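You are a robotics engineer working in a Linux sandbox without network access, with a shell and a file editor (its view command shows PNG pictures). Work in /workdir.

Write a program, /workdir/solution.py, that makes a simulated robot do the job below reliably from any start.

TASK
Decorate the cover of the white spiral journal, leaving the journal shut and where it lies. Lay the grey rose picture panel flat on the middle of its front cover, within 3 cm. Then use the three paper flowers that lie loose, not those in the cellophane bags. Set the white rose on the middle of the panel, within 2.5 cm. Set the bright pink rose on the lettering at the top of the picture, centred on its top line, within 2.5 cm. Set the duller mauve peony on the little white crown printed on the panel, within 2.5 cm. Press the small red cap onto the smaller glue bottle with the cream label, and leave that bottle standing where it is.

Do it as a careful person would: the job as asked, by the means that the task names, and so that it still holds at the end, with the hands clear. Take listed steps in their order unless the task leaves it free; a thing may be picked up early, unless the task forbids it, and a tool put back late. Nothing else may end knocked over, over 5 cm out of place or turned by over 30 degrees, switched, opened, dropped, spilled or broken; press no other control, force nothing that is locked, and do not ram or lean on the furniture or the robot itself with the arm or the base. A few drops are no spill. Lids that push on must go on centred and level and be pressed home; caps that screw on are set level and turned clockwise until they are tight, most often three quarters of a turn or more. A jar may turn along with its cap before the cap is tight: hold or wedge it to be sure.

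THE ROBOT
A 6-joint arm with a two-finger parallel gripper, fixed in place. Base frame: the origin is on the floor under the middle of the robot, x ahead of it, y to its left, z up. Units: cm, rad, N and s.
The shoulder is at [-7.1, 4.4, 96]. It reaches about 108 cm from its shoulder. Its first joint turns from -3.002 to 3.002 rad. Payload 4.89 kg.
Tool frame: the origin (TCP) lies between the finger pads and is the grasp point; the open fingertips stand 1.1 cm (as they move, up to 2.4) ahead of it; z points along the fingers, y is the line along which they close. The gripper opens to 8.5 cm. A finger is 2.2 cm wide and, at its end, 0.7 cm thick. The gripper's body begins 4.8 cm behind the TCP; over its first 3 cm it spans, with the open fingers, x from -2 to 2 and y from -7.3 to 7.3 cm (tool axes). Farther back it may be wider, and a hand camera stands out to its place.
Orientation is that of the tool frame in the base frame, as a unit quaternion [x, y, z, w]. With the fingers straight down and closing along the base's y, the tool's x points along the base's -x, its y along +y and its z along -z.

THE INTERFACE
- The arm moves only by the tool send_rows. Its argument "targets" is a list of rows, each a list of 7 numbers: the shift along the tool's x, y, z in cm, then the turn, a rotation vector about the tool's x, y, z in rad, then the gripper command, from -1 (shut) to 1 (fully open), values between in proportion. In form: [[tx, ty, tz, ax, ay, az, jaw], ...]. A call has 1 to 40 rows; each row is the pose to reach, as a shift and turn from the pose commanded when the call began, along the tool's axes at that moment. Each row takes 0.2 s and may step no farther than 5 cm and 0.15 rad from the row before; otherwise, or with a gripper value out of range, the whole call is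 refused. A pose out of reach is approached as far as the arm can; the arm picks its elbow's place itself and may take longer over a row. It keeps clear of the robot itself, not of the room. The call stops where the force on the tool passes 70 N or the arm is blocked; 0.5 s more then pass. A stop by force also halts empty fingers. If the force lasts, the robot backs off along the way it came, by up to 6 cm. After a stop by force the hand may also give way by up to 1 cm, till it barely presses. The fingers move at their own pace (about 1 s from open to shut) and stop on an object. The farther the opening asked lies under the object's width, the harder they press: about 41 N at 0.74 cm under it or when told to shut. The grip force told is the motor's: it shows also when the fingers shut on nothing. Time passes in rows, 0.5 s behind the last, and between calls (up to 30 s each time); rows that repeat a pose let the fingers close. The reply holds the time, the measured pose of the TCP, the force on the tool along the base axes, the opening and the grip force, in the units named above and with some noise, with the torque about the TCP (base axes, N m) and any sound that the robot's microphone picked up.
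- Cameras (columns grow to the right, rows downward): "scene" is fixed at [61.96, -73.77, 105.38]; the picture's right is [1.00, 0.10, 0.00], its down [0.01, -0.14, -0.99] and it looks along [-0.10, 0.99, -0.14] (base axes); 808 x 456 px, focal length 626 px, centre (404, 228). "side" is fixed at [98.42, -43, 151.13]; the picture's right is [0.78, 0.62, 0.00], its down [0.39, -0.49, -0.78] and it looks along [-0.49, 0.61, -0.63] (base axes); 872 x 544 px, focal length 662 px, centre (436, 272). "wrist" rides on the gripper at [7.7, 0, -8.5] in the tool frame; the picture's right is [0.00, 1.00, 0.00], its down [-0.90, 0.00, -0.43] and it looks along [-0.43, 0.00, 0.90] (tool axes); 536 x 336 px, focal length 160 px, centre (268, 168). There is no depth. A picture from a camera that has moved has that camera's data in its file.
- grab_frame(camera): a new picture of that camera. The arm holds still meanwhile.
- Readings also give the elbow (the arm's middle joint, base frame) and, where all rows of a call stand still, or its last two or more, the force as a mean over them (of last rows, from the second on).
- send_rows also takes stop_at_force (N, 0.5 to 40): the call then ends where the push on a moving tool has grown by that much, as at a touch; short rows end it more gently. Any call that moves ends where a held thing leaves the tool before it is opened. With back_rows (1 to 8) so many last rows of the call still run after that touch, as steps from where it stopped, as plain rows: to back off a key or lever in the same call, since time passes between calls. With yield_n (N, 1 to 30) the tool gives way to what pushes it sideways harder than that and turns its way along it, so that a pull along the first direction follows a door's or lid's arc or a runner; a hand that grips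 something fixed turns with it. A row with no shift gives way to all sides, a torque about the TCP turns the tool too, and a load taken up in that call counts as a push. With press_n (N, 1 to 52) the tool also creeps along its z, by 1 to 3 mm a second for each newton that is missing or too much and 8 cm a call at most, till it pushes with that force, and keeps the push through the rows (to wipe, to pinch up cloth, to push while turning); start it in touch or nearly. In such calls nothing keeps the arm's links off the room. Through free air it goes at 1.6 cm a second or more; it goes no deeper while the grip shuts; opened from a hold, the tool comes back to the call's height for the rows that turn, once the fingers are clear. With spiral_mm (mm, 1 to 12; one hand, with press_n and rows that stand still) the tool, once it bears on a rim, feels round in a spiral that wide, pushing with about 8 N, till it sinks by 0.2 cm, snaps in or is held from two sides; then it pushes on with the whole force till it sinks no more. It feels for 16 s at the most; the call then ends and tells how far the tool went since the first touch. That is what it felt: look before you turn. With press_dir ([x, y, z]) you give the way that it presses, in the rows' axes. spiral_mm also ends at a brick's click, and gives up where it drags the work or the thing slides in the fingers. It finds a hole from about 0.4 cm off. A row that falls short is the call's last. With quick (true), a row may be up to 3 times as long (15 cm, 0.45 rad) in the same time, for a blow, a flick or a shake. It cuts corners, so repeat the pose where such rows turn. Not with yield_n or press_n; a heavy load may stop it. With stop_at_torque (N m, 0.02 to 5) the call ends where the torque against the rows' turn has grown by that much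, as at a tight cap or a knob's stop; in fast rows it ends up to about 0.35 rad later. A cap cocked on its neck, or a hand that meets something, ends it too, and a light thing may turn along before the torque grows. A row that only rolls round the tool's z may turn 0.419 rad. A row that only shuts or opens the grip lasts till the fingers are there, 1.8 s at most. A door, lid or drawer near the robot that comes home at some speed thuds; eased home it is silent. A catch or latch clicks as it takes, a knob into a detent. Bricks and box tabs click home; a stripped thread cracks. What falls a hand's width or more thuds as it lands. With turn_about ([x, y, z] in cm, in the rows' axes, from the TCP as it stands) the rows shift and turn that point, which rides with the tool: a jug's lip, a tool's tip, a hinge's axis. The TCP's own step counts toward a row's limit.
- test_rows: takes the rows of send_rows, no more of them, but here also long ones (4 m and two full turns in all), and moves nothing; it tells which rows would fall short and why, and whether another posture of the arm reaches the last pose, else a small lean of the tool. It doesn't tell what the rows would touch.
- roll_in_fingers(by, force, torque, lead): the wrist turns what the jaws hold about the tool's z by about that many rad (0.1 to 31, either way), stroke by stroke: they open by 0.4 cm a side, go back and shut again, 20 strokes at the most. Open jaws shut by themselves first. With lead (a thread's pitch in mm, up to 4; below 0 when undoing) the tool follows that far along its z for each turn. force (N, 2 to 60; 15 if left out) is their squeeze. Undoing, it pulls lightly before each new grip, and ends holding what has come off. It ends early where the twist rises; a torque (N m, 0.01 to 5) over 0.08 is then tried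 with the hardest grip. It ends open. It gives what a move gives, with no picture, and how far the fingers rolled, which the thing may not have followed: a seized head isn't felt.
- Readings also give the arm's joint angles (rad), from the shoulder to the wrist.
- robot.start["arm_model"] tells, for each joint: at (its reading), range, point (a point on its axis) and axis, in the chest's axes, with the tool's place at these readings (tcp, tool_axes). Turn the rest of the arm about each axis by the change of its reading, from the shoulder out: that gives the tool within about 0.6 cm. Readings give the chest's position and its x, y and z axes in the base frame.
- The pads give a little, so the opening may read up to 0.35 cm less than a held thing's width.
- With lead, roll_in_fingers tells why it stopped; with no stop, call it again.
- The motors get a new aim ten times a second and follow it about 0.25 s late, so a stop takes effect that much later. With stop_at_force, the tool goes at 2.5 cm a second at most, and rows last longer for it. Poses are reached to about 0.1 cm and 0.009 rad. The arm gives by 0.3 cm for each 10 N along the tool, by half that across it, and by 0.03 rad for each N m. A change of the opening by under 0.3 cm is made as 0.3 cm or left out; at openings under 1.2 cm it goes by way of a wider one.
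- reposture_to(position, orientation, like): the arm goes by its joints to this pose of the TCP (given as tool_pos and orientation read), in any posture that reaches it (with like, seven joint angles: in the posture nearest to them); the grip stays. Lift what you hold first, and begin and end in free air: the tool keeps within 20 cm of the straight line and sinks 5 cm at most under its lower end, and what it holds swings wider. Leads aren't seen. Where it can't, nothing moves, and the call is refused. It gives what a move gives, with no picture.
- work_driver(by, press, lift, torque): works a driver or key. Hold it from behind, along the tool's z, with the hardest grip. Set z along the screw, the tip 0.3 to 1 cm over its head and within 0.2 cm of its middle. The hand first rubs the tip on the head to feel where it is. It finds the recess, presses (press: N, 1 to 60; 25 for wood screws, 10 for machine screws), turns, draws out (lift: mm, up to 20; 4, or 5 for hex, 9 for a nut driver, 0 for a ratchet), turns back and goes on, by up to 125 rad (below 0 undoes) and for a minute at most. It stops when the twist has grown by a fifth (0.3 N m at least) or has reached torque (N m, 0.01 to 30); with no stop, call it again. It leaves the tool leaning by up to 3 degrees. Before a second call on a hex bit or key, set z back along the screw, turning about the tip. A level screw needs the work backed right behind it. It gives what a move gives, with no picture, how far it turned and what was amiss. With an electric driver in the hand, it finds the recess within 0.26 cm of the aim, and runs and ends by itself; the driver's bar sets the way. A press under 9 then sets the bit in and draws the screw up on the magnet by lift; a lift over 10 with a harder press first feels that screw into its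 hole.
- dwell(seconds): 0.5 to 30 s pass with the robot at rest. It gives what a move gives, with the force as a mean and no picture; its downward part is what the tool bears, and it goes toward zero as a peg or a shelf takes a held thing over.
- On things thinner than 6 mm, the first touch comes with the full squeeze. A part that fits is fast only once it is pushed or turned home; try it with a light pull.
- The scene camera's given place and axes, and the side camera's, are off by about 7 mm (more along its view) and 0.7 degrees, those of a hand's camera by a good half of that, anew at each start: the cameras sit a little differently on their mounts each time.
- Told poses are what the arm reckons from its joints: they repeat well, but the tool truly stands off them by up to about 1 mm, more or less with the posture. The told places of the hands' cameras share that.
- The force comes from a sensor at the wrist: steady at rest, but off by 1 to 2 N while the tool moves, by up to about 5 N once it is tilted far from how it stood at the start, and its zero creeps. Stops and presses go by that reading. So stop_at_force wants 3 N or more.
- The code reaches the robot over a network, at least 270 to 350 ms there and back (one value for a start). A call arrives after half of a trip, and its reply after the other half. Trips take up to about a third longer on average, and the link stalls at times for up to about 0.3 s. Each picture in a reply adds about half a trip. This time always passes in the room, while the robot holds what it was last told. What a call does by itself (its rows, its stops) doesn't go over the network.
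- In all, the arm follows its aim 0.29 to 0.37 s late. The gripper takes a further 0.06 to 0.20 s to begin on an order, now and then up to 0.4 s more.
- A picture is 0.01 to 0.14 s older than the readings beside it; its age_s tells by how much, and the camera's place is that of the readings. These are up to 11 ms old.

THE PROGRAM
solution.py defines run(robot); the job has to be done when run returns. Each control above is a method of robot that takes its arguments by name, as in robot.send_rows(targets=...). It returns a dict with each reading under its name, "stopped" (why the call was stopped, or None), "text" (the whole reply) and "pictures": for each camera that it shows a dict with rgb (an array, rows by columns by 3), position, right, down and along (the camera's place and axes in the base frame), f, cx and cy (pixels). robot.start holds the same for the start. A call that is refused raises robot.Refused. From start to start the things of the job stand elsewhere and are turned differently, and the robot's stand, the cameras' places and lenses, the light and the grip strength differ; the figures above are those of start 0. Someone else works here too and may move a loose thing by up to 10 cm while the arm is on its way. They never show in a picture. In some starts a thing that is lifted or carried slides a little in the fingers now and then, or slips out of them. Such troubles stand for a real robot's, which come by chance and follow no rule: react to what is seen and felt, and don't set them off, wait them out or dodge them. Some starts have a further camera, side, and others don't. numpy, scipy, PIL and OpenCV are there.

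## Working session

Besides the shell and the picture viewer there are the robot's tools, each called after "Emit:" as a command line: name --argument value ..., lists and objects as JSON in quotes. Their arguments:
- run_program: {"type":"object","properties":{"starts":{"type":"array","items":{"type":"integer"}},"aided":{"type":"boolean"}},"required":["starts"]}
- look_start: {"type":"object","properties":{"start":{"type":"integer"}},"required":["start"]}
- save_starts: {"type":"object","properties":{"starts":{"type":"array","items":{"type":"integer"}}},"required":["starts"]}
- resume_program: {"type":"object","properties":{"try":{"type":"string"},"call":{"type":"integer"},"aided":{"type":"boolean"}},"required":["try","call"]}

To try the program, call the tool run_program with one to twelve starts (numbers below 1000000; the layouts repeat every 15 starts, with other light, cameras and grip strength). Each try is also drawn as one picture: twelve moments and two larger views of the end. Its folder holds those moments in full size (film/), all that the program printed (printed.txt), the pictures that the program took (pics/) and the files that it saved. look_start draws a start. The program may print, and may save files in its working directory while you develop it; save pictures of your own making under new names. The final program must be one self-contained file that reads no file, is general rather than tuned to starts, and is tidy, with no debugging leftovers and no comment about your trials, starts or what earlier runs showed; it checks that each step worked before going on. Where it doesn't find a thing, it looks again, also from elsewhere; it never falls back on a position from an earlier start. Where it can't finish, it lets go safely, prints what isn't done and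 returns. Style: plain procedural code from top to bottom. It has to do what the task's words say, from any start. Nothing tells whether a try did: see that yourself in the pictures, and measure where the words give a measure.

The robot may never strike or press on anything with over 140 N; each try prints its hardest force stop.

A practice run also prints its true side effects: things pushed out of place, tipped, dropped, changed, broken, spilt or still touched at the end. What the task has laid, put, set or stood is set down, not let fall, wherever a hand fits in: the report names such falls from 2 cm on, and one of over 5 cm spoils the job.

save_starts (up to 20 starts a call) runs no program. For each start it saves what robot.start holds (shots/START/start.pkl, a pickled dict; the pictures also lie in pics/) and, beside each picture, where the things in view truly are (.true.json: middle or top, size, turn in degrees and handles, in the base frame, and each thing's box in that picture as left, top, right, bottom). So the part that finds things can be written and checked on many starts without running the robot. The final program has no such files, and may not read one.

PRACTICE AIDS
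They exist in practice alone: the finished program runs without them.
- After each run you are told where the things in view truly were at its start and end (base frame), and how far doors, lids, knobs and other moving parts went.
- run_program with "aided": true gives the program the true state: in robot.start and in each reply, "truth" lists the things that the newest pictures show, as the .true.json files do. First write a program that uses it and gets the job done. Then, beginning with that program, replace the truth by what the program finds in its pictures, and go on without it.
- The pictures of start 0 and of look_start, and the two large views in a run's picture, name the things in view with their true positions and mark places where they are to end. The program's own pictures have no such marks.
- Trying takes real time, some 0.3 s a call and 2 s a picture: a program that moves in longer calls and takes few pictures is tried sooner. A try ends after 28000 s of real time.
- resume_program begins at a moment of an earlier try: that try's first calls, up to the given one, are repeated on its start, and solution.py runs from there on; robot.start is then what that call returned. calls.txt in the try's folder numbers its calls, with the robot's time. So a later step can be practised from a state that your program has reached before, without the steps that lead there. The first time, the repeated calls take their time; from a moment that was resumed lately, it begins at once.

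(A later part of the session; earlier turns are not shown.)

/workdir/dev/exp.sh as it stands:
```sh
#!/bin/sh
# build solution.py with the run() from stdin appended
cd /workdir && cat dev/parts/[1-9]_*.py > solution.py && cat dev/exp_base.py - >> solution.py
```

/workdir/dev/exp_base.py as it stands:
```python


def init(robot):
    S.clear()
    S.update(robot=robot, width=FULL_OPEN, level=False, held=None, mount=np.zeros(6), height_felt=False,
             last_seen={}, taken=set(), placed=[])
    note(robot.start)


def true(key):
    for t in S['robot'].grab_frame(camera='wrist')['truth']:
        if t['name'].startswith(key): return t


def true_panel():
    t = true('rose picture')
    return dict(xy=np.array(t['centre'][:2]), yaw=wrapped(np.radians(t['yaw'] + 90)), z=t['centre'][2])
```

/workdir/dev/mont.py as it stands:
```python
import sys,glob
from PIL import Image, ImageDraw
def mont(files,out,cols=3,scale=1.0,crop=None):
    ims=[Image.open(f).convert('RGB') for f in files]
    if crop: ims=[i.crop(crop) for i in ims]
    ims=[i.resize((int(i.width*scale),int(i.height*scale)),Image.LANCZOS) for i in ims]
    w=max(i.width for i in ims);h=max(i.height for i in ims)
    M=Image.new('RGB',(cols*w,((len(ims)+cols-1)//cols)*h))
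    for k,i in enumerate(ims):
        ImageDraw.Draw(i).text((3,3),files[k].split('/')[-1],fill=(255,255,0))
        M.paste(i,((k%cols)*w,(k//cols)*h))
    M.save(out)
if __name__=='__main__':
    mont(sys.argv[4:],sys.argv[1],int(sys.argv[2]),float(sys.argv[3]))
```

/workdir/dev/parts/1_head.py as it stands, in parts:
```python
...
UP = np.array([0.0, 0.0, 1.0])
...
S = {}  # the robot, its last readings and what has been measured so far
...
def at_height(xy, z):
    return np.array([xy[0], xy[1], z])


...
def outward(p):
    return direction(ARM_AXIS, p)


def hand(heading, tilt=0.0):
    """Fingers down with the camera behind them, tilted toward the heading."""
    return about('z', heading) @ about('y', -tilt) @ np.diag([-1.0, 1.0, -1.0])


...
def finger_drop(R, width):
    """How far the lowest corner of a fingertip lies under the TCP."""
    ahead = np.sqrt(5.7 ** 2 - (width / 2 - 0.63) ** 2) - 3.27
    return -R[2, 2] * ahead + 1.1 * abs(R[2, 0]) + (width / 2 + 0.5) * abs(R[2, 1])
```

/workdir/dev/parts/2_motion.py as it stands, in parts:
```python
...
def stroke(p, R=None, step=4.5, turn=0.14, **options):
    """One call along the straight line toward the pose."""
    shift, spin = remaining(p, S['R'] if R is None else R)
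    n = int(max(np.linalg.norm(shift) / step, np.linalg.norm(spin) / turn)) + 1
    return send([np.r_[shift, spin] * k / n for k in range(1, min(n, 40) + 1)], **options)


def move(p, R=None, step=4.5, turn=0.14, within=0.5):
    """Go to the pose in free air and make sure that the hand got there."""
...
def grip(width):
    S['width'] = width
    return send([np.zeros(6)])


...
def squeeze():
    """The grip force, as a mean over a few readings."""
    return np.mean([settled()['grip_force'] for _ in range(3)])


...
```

View /workdir/view/a.png

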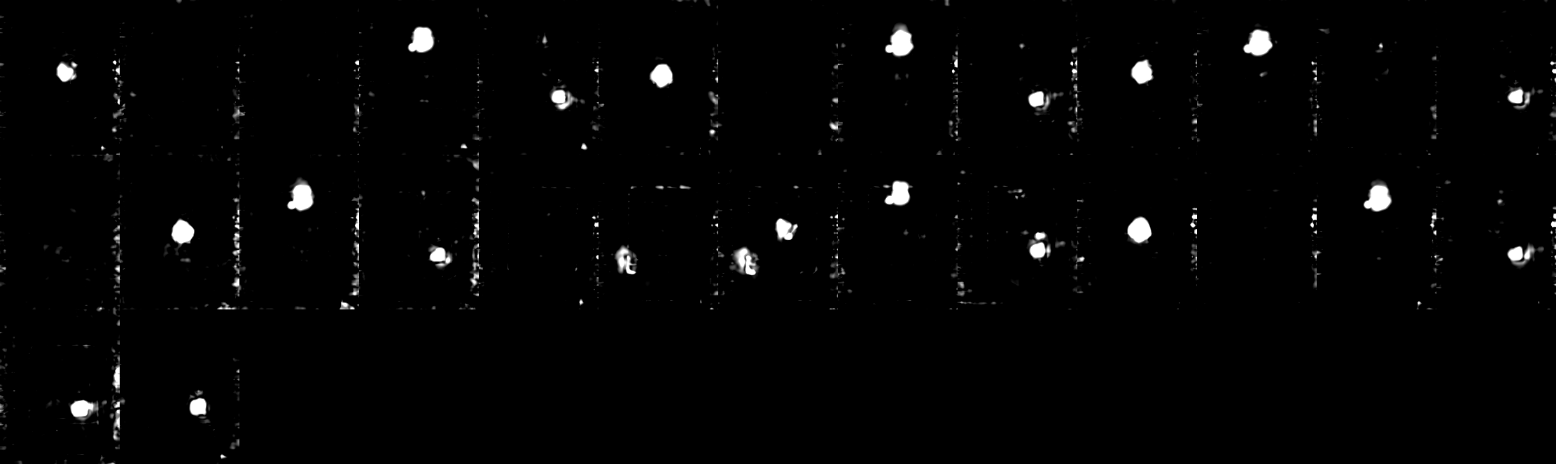

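```bash
cd /workdir && cat > solution.py <<'EOF'
import numpy as np
def run(robot):
    def g(w,n=1,z=0):
        r=robot.send_rows(targets=[[0,0,z,0,0,0,2*w/8.5-1]]*n)
        return '%.2f/%.1f%s'%(r['gripper_width'],r['grip_force'],'!' if r['stopped'] else '')
    for w in list(np.arange(3.3,2.55,-0.1))+[2.8,2.7,2.6,2.75,2.65]:
        print('%.2f'%w,g(w+0.45),'|',g(w),g(w,2),g(w,2),g(w,2))
    for w in (3.9,3.55,3.2,2.85,2.5,2.85,3.2): print(w,g(w),g(w,2),g(w,2))
EOF
```

```text
(no output)
```

Emit:
resume_program --try "018_start24" --call 97

```text
start 24: the program ran to its end; ended at 324 s after 86 calls; force stops 0; side effects: none; picture: runs/026_start24/film.png
truly, at the start (base frame, cm): rose picture panel middle [39.7, 52.6, 75.1], turned -90.0 degrees; front of the white journal top [96.0, 21.2, 77.0], turned -90.0 degrees; full-blown white paper rose middle [84.0, 35.3, 76.0], turned 47.0 degrees; full-blown pink paper rose middle [83.7, 40.8, 76.0], turned -90.0 degrees; back of the picture panel, along its top edge top [45.1, 52.6, 75.0], turned 90.0 degrees; paper peony middle [65.0, 40.5, 76.0], turned -90.0 degrees; lower right corner of the picture panel top [36.1, 49.8, 75.1], turned -90.0 degrees; paper glue bottle middle [43.7, -5.8, 80.6], turned -21.0 degrees; red nozzle cap middle [49.0, -5.0, 76.4], turned -90.0 degrees; ivory paper rosebud middle [70.6, -2.6, 75.7], turned -12.0 degrees; small pale pink paper rose middle [72.8, -2.2, 75.9], turned -120.0 degrees; small pale pink paper rose middle [71.6, -5.1, 75.9], turned 89.0 degrees; small pale pink paper rose middle [74.6, -1.2, 76.4], turned 119.0 degrees; pale pink paper rosebud middle [73.9, -4.2, 75.8], turned 155.0 degrees; small ivory paper rose middle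 [76.3, -0.4, 75.8], turned 30.0 degrees; medium pale pink paper rose middle [76.0, -3.4, 76.0], turned -117.0 degrees
truly, at the end (base frame, cm): rose picture panel middle [96.5, 21.3, 77.1], turned -91.0 degrees; front of the white journal top [96.0, 21.2, 77.0], turned -90.0 degrees; full-blown white paper rose middle [84.1, 35.3, 76.0], turned 40.0 degrees; full-blown pink paper rose middle [83.7, 40.8, 76.0], turned -90.0 degrees; back of the picture panel, along its top edge top [101.9, 21.2, 77.0], turned 89.0 degrees; paper peony middle [65.0, 40.5, 76.0], turned -90.0 degrees; lower right corner of the picture panel top [92.8, 18.6, 77.2], turned -91.0 degrees; paper glue bottle middle [43.7, -5.8, 80.6], turned -21.0 degrees; large deep pink paper rose middle [84.3, 44.8, 76.1], turned -90.0 degrees; large cream paper rose middle [81.0, 44.5, 76.1], turned -33.0 degrees; medium deep pink paper rose middle [87.3, 45.1, 76.0], turned -59.0 degrees; bag of deep pink roses middle [84.2, 47.4, 75.8]; large deep pink paper rose middle [85.3, 48.3, 75.9], turned 96.0 degrees; large cream paper rose middle [82.3, 48.4, 75.9], turned -106.0 degrees; small pale pink paper rose middle [88.2, 48.5, 75.7], turned 15.0 degrees; empty cellophane bag middle [95.4, 47.8, 75.4]
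3.30 3.81/0.1 | 3.28/0.0 3.28/0.0 3.28/0.1 3.28/0.2
3.20 3.68/0.1 | 3.20/0.0 3.20/0.1 3.20/0.1 3.20/0.0
3.10 3.60/0.0 | 3.12/0.4 3.12/0.2 3.12/0.5 3.12/0.3
3.00 3.39/0.0 | 3.04/0.6! 3.01/0.6 3.01/0.6 3.01/0.3
2.90 3.39/0.2 | 2.85/1.1 2.85/0.8 2.85/1.0 2.85/0.1
2.80 3.23/0.0 | 3.01/6.4! 2.75/1.2 2.75/0.9 2.75/1.5
2.70 3.12/0.0 | 2.88/5.1! 2.69/0.8 2.69/2.1 2.69/1.2
2.60 3.07/0.4 | 2.40/4.3 2.40/3.2 2.40/4.0 2.40/3.6
2.80 3.28/0.1 | 2.85/1.4 2.80/0.7 2.80/1.1 2.80/1.5
2.70 3.12/0.0 | 2.75/2.1! 2.75/0.7 2.75/1.1 2.75/0.5
2.60 3.04/0.7 | 2.88/8.2! 2.56/2.1 2.56/1.8 2.56/2.3
2.75 3.23/0.0 | 2.80/1.5 2.75/0.7 2.75/0.1 2.75/0.5
2.65 3.17/0.0 | 2.69/0.8! 2.69/0.9 2.69/1.2 2.69/1.0
3.9 3.97/0.1 3.97/0.1 3.97/0.1
3.55 3.55/0.0 3.55/0.0 3.55/0.1
3.2 3.17/0.0 3.17/0.0 3.17/0.0
2.85 2.91/1.5! 2.88/0.7 2.88/0.6
2.5 2.40/3.9 2.40/2.9 2.40/2.8
2.85 2.88/0.7 2.88/0.3 2.88/0.0
3.2 3.17/0.0 3.17/0.1 3.17/0.1
```

```bash
cd /workdir && sh dev/exp.sh <<'EOF'
def run(robot):
    init(robot); S['table']=75.0; S['width']=4.9
    rng=np.random.default_rng(1); home=np.array([80,25.]); n=0
    for k in range(14):
        grip(4.9); t=true('full-blown white'); xy=np.array(t['centre'][:2])-[0.05,0]
        R=hand(outward(xy)-0.5); z=t['foot_top_z'][0]+0.2+finger_drop(R,2.7)
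        move(at_height(xy,z+4),R); move(at_height(xy,z),R,step=2,within=0.15)
        width=3.25; log=[]
        for _ in range(10):
            grip(width); force=squeeze(); log.append(round(float(force),1))
            if 0.8<force<2.5: break
            if force>=2.5: grip(width+0.7); width+=0.15
            else: width-=0.32
        goal=np.array([66,24.]) if xy[0]>73 else np.array([80,28.])
        r=stroke(S['p']+4.5*UP,step=2)
        if not r['stopped']: r=stroke(at_height(goal,S['p'][2]),step=3)
        f=squeeze(); t2=true('full-blown white')
        print(k,log,'%.1f'%f,(r['stopped'] or '')[:18],S['p'].round(1),t2 and (t2['centre'],t2['tilt']))
        if f>0.5: move(at_height(S['p'],75.3+0.5+finger_drop(R,2.7)),step=1)
        grip(4.9); move(at_height(S['p'],84))
    print(t2)
EOF
```

```text
(no output)
```

Emit:
resume_program --try "018_start24" --call 97 --aided true

```text
start 24: the program ran to its end; ended at 799 s after 406 calls; force stops 0; side effects: rose white broken; rose white doesn't lie flat; picture: runs/027_start24/film.png
truly, at the start (base frame, cm): rose picture panel middle [39.7, 52.6, 75.1], turned -90.0 degrees; front of the white journal top [96.0, 21.2, 77.0], turned -90.0 degrees; full-blown white paper rose middle [84.0, 35.3, 76.0], turned 47.0 degrees; full-blown pink paper rose middle [83.7, 40.8, 76.0], turned -90.0 degrees; back of the picture panel, along its top edge top [45.1, 52.6, 75.0], turned 90.0 degrees; paper peony middle [65.0, 40.5, 76.0], turned -90.0 degrees; lower right corner of the picture panel top [36.1, 49.8, 75.1], turned -90.0 degrees; paper glue bottle middle [43.7, -5.8, 80.6], turned -21.0 degrees; red nozzle cap middle [49.0, -5.0, 76.4], turned -90.0 degrees; ivory paper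 rosebud middle [70.6, -2.6, 75.7], turned -12.0 degrees; small pale pink paper rose middle [72.8, -2.2, 75.9], turned -120.0 degrees; small pale pink paper rose middle [71.6, -5.1, 75.9], turned 89.0 degrees; small pale pink paper rose middle [74.6, -1.2, 76.4], turned 119.0 degrees; pale pink paper rosebud middle [73.9, -4.2, 75.8], turned 155.0 degrees; small ivory paper rose middle [76.3, -0.4, 75.8], turned 30.0 degrees; medium pale pink paper rose middle [76.0, -3.4, 76.0], turned -117.0 degrees
truly, at the end (base frame, cm): rose picture panel middle [96.5, 21.3, 77.1], turned -91.0 degrees; front of the white journal top [96.0, 21.2, 77.0], turned -90.0 degrees; full-blown white paper rose middle [79.9, 27.5, 76.4], turned 35.0 degrees; full-blown pink paper rose middle [83.7, 40.8, 76.0], turned -90.0 degrees; back of the picture panel, along its top edge top [101.9, 21.2, 77.0], turned 89.0 degrees; paper peony middle [65.0, 40.5, 76.0], turned -90.0 degrees; lower right corner of the picture panel top [92.8, 18.6, 77.2], turned -91.0 degrees; paper glue bottle middle [43.7, -5.8, 80.6], turned -21.0 degrees; card sheet middle [70.8, 20.3, 75.5], its own corners [[57.3, 31.9, 76.4], [56.3, 9.9, 75.2], [84.3, 8.7, 75.2], [85.1, 30.6, 75.3]], 100% lying open; craft mat middle [79.2, 15.9, 75.1], turned -90.0 degrees; large cream paper rose middle [81.0, 44.5, 76.1], turned -33.0 degrees; white journal cover middle [96.0, 22.0, 76.9], turned to -0.0 degrees (shut 0.0, open 180.0); second chipboard page of the white journal middle [96.0, 22.2, 76.5], turned to -0.0 degrees (shut 0.0, open 180.0); third chipboard page of the white journal middle [96.0, 22.2, 76.3], turned to -0.0 degrees (shut 0.0, open 180.0); fourth chipboard page of the white journal middle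 [96.0, 22.2, 76.2], turned to -0.0 degrees (shut 0.0, open 180.0); fifth chipboard page of the white journal middle [96.0, 22.2, 76.0], turned to -0.0 degrees (shut 0.0, open 180.0)
truly, parts that move: white journal cover turns from 0 (shut) to 180 (open) degrees: -0 at the start, -0 to -0 on the way, -0 at the end; second chipboard page of the white journal turns from 0 (shut) to 180 (open) degrees: -0 at the start, -0 to -0 on the way, -0 at the end; third chipboard page of the white journal turns from 0 (shut) to 180 (open) degrees: -0 at the start, -0 to -0 on the way, -0 at the end; fourth chipboard page of the white journal turns from 0 (shut) to 180 (open) degrees: -0 at the start, -0 to -0 on the way, -0 at the end; fifth chipboard page of the white journal turns from 0 (shut) to 180 (open) degrees: -0 at the start, -0 to -0 on the way, -0 at the end
0 [0.0, 1.0] 0.8  [66.1 23.9 82.3] ([66.1, 24.1, 80.6], 0)
1 [0.1, 0.7, 1.7] 1.3  [80.  28.  82.2] ([80.2, 28.1, 80.5], 1)
2 [0.0, 0.7, 2.5] 2.4  [66.  24.  82.1] ([66.1, 24.1, 80.5], 0)
3 [0.1, 0.1, 1.0] 1.3  [80.  28.  82.2] ([80.0, 28.2, 80.6], 1)
4 [0.1, 0.4, 2.3] 2.5  [66.1 24.  82.3] ([66.1, 24.2, 80.5], 3)
5 [0.1, 0.4, 2.1] 1.4  [80.  28.1 82.1] ([80.0, 28.2, 80.5], 1)
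6 [0.0, 0.6, 2.6, 0.7, 4.3, 0.9] 1.1  [66.1 24.  82.3] ([66.2, 24.1, 80.5], 1)
7 [0.1, 0.1, 1.4] 1.3  [80.  28.  82.2] ([80.0, 28.1, 80.6], 1)
8 [0.0, 0.1, 0.8] 1.0  [66.1 24.  82.3] ([66.1, 24.1, 80.5], 1)
9 [0.1, 0.0, 1.2] 0.0  [80.  28.  82.2] ([75.1, 26.6, 76.0], 1)
10 [0.0, 0.4, 0.4, 4.0, 1.3] 1.7  [66.  24.  82.3] ([66.1, 24.1, 80.5], 0)
11 [0.1, 0.0, 0.7, 7.2, 1.9] 0.0 stopped in row 5:  [80.  28.  82.3] ([77.1, 26.9, 76.3], 24)
12 [10.2, 0.0, 0.4, 0.6, 5.1, 3.4, 0.4, 1.9] 1.0  [66.  24.1 80.7] ([66.1, 24.3, 79.3], 29)
13 [0.1, 0.1, 0.8, 2.2] 2.0  [80.  28.  82.2] ([80.0, 28.1, 80.5], 2)
{'name': 'full-blown white paper rose', 'centre': [80.0, 28.1, 80.5], 'size': [3.5, 3.4, 1.6], 'yaw': 39.0, 'tilt': 2, 'foot_top_z': [79.6, 81.4]}
```

```bash
cd /workdir && sed -n '60,140p' runs/018_start19/dev.txt | grep -B1 -A2 "touch \[" | cut -c1-90; python3 dev/mont.py view/a.png 4 0.45 runs/018_start19/film/*.png; ls runs/018_start19/film
```

```text
  653  panel 0.89 [45.17 53.01] -104.4
  656  touch [44.97 52.13 77.4 ] expected [44.98 52.03 77.34]
  667  panel 0.92 [45.14 52.07] 63.8
  674  panel 0.86 [45.12 52.07] 63.6
  676  touch [45.16 52.08 77.38] expected [45.14 52.07 77.34]
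  686  panel 0.93 [44.97 52.24] 45.4
  693  panel 0.87 [44.97 52.23] 45.3
  696  touch [44.98 52.24 77.4 ] expected [44.97 52.24 77.34]
  701 TROUBLE the panel would not come to the table's edge
  701   bottle 0.38 [53.2 13.8] 4.0 next 0.22
--
  746   bottle 0.19 [52.8 14.3] 1.0 next 0.00
  750  cap touch [52.74 13.85 87.77] [-0.4, 0.0, 0.0] True TRUE [52.8, 13.8, 85.7] yaw -74
  752  cap press [52.77 13.85 87.75] [-2.2, -0.5, 8.7] 0.88 False
  763   cap [([52.8, 13.8], 1.8), ([52.6, 13.8], 1.6)]
00_0s.png
01_29s.png
02_75s.png
03_100s.png
04_140s.png
05_181s.png
06_252s.png
07_314s.png
08_437s.png
09_539s.png
10_700s.png
11_766s.png
```

```bash
cd /workdir/dev; wc -l parts/*; cat build.sh; cat ed.py; cat parts/1_head.py parts/2_motion.py
```

```text
  109 parts/1_head.py
  132 parts/2_motion.py
  112 parts/3_camera.py
  293 parts/4_find.py
  433 parts/5_steps.py
   11 parts/9_dev.py
 1090 total
#!/bin/sh
cd /workdir && cat dev/parts/[1-9]_*.py > solution.py && python3 -c "import solution"
def sub(f,a,b):
    f='/workdir/dev/parts/'+f; s=open(f).read(); assert s.count(a)==1,(f,a,s.count(a)); open(f,'w').write(s.replace(a,b))
def between(f,start,end,new):
    f='/workdir/dev/parts/'+f; s=open(f).read(); assert s.count(start)==1,(start,s.count(start)); a=s.index(start); b=s.index(end,a+1) if end else len(s); open(f,'w').write(s[:a]+new+s[b:])
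"""Decorate the white journal with the picture panel and three paper flowers, then cap the glue.

Everything is found with the wrist camera, which is first calibrated against the table top.
Lengths are in cm in the base frame; angles are in rad.
"""
import cv2
import numpy as np
from scipy import ndimage, optimize
from scipy.spatial.transform import Rotation

UP = np.array([0.0, 0.0, 1.0])
FULL_OPEN = 8.5
ARM_AXIS = np.array([6.0, 0.0])

# Sizes of the things; heights count from the table top.
MAT_HEIGHT = 0.2
COVER_HEIGHT = 2.0
PANEL_THICKNESS = 0.1
PANEL_HALF_LENGTH = 7.0
OVERHANG = 4.5
CAP_HEIGHT = 2.8
NOZZLE_HEIGHT = 11.3
CAPPED_HEIGHT = 12.1

# Radius of the head, tint (red and blue over green), and place on the panel (up, left).
FLOWERS = {
    'white rose': dict(radius=1.70, tint=1.02, place=(0.3, 0.0)),
    'pink rose': dict(radius=1.68, tint=1.23, place=(4.9, 0.0)),
    'mauve peony': dict(radius=1.50, tint=1.11, place=(-3.4, -2.65)),
}

# Hand places that take in the whole table: x, y, z, heading and tilt in degrees.
SURVEY = [(38, 0, 110, 0, 0), (52, 5, 108, -70, 0), (56, 15, 108, 10, 15), (42, 48, 108, 0, -5),
          (52, 42, 103, 110, 0), (72, 38, 100, -55, 0), (80, 40, 98, 25, 10), (84, 20, 100, 10, 26)]

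# The two arm postures: fingers down, and wrist flipped for a level pinch.
DOWN_JOINTS = [0.2, 0.1, 0.0, 1.7, 1.8, 1.57, 0.2]
LEVEL_JOINTS = [0.6, 0.3, 0.0, 1.6, -0.1, -0.85, -1.9]
DOWN_STATION = np.array([55.0, 22.0, 105.0])
LEVEL_STATION = np.array([40.0, 58.0, 108.0])
PINCH_HEADING = np.radians(35)
PINCH_LANE = (52.0, 60.0)

S = {}  # the robot, its last readings and what has been measured so far


class Trouble(Exception):
    """A step did not work out as planned."""


# ---------------------------------------------------------------- geometry

def unit(angle):
    return np.array([np.cos(angle), np.sin(angle)])


def turned(xy, angle):
    c, s = np.cos(angle), np.sin(angle)
    return np.asarray(xy, float) @ np.array([[c, s], [-s, c]])


def wrapped(angle):
    return (angle + np.pi) % (2 * np.pi) - np.pi


def distance(a, b):
    return np.linalg.norm(np.asarray(a)[:2] - np.asarray(b)[:2])


def at_height(xy, z):
    return np.array([xy[0], xy[1], z])


def about(axis, angle):
    return Rotation.from_euler(axis, angle).as_matrix()


def direction(start, end):
    return np.arctan2(end[1] - start[1], end[0] - start[0])


def outward(p):
    return direction(ARM_AXIS, p)


def hand(heading, tilt=0.0):
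    """Fingers down with the camera behind them, tilted toward the heading."""
    return about('z', heading) @ about('y', -tilt) @ np.diag([-1.0, 1.0, -1.0])


def hand_at(p, heading, tilt=0.0):
    """The same, leaning outward just as far as the arm needs to reach p."""
    beyond = distance(p, ARM_AXIS) - 91.2 + 0.009 * (p[2] - 77) ** 2
    lean = np.arcsin(np.clip(beyond / 22.5, 0, 0.6)) - tilt * np.cos(heading - outward(p))
    axis = np.append(unit(outward(p) - np.pi / 2), 0)
    return Rotation.from_rotvec(axis * max(lean, 0) * (beyond > 0)).as_matrix() @ hand(heading, tilt)


def level_hand(heading, tilt=np.pi / 2):
    """Fingers pointing along the heading, one above the other."""
    return hand(heading, tilt) @ about('z', np.pi / 2)


def finger_drop(R, width):
    """How far the lowest corner of a fingertip lies under the TCP."""
    ahead = np.sqrt(5.7 ** 2 - (width / 2 - 0.63) ** 2) - 3.27
    return -R[2, 2] * ahead + 1.1 * abs(R[2, 0]) + (width / 2 + 0.5) * abs(R[2, 1])


# ---------------------------------------------------------------- motion

def note(reply):
    S['reply'] = reply
    S['p'] = np.array(reply['tool_pos'], float)
    S['R'] = Rotation.from_quat(reply['orientation']).as_matrix()
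    return reply


def send(rows, **options):
    jaw = 2 * S['width'] / FULL_OPEN - 1
    targets = [[float(v) for v in (*row, jaw)] for row in rows]
    return note(S['robot'].send_rows(targets=targets, **options))


def remaining(p, R):
    """Shift and turn from the present pose to (p, R), along the tool's axes."""
    return S['R'].T @ (p - S['p']), Rotation.from_matrix(S['R'].T @ R).as_rotvec()


def stroke(p, R=None, step=4.5, turn=0.14, **options):
    """One call along the straight line toward the pose."""
    shift, spin = remaining(p, S['R'] if R is None else R)
    n = int(max(np.linalg.norm(shift) / step, np.linalg.norm(spin) / turn)) + 1
    return send([np.r_[shift, spin] * k / n for k in range(1, min(n, 40) + 1)], **options)


def move(p, R=None, step=4.5, turn=0.14, within=0.5):
    """Go to the pose in free air and make sure that the hand got there."""
    R = S['R'] if R is None else R
    for _ in range(4):
        stopped = stroke(p, R, step, turn)['stopped'] or ''
        if stopped: dev('STOP', S['p'], S['reply']['gripper_width'], S['reply']['grip_force'], stopped)  # DEV
        if stopped and 'left the tool' not in stopped:
            raise Trouble('the hand was stopped: ' + stopped)
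        if stopped and S['held']:
            check_hold()
        miss, twist = (np.linalg.norm(v) for v in remaining(p, R))
        if miss < within and twist < 0.03:
            return
    if miss > 0.6 or twist > 0.05:
        raise Trouble('the hand cannot reach %s' % np.round(p, 1))


def fly(p, heading, tilt=0.0, **options):
    """Move with the fingers down, turning the way round that the wrist can."""
    now = wrapped(direction(S['R'][:, 0], [0, 0]) - outward(S['p']))
    then = wrapped(heading - outward(p))
    if abs(then - now) > 2.3:
        half = (S['p'] + p) / 2
        move(half, hand_at(half, outward(half) + (now + then) / 2), **options)
    move(p, hand_at(p, heading, tilt), **options)


def rise(z, **options):
    """Go straight up to at least this height."""
    if S['p'][2] < z - 0.5:
        p = at_height(S['p'], z)
        move(p, S['R'] if S['level'] else hand_at(p, direction(S['R'][:, 0], [0, 0])), **options)


def travel(p, heading, tilt=0.0):
    """Reach a place above the table; long ways pass over the bottles."""
    safe = S['table'] + 19
    if distance(p, S['p']) > 4:
        rise(safe)
        if p[2] < safe - 0.5:
            fly(at_height(p, safe), heading, tilt)
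    fly(p, heading, tilt)


def grip(width):
    S['width'] = width
    return send([np.zeros(6)])


def settled():
    return send([np.zeros(6)] * 2)


def squeeze():
    """The grip force, as a mean over a few readings."""
    return np.mean([settled()['grip_force'] for _ in range(3)])


def holding():
    return squeeze() > 0.5 if S['width'] > 0 else settled()['gripper_width'] > PANEL_THICKNESS / 2


def take(name, opening, retreat):
    """Remember where a thing was gripped, and how to get clear of it, so that it can be put back."""
    S['held'] = dict(name=name, p=S['p'], R=S['R'], opening=opening, retreat=retreat)
    S['taken'].add(name)
    check_hold()


def check_hold():
    name = S['held']['name']
    S['last_seen'][name] = (S['p'] + 2.4 * S['R'][:, 2])[:2]
    if not holding():
        dev('   LOST', name, S['p'], S['reply']['gripper_width'], S['reply']['grip_force'], truth(name))  # DEV
        raise Trouble('the %s is not in the fingers' % name)
    dev('   hold', name, S['p'], S['reply']['gripper_width'], S['reply']['grip_force'], truth(name))  # DEV


def release(opening):
    S['held'] = None
    grip(opening)


def touch_down(depth, force=3):
    """Sink until the hand feels something; tell whether it did."""
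    return 'force' in (stroke(S['p'] - depth * UP, step=0.5, stop_at_force=force)['stopped'] or '')


def change_posture(level):
    """Flip the wrist between the fingers-down posture and the one for a level pinch."""
    if S['level'] == level:
        return
    stations = {False: (DOWN_STATION, hand(0), DOWN_JOINTS),
                True: (LEVEL_STATION, level_hand(np.radians(80), np.radians(70)), LEVEL_JOINTS)}
    rise(S['table'] + 19)
    if level:
        fly(DOWN_STATION, 0)
    else:
        move(*stations[True][:2])
    p, R, joints = stations[level]
    note(S['robot'].reposture_to(position=p.tolist(), orientation=Rotation.from_matrix(R).as_quat().tolist(),
                                 like=joints))
    S['level'] = level
```

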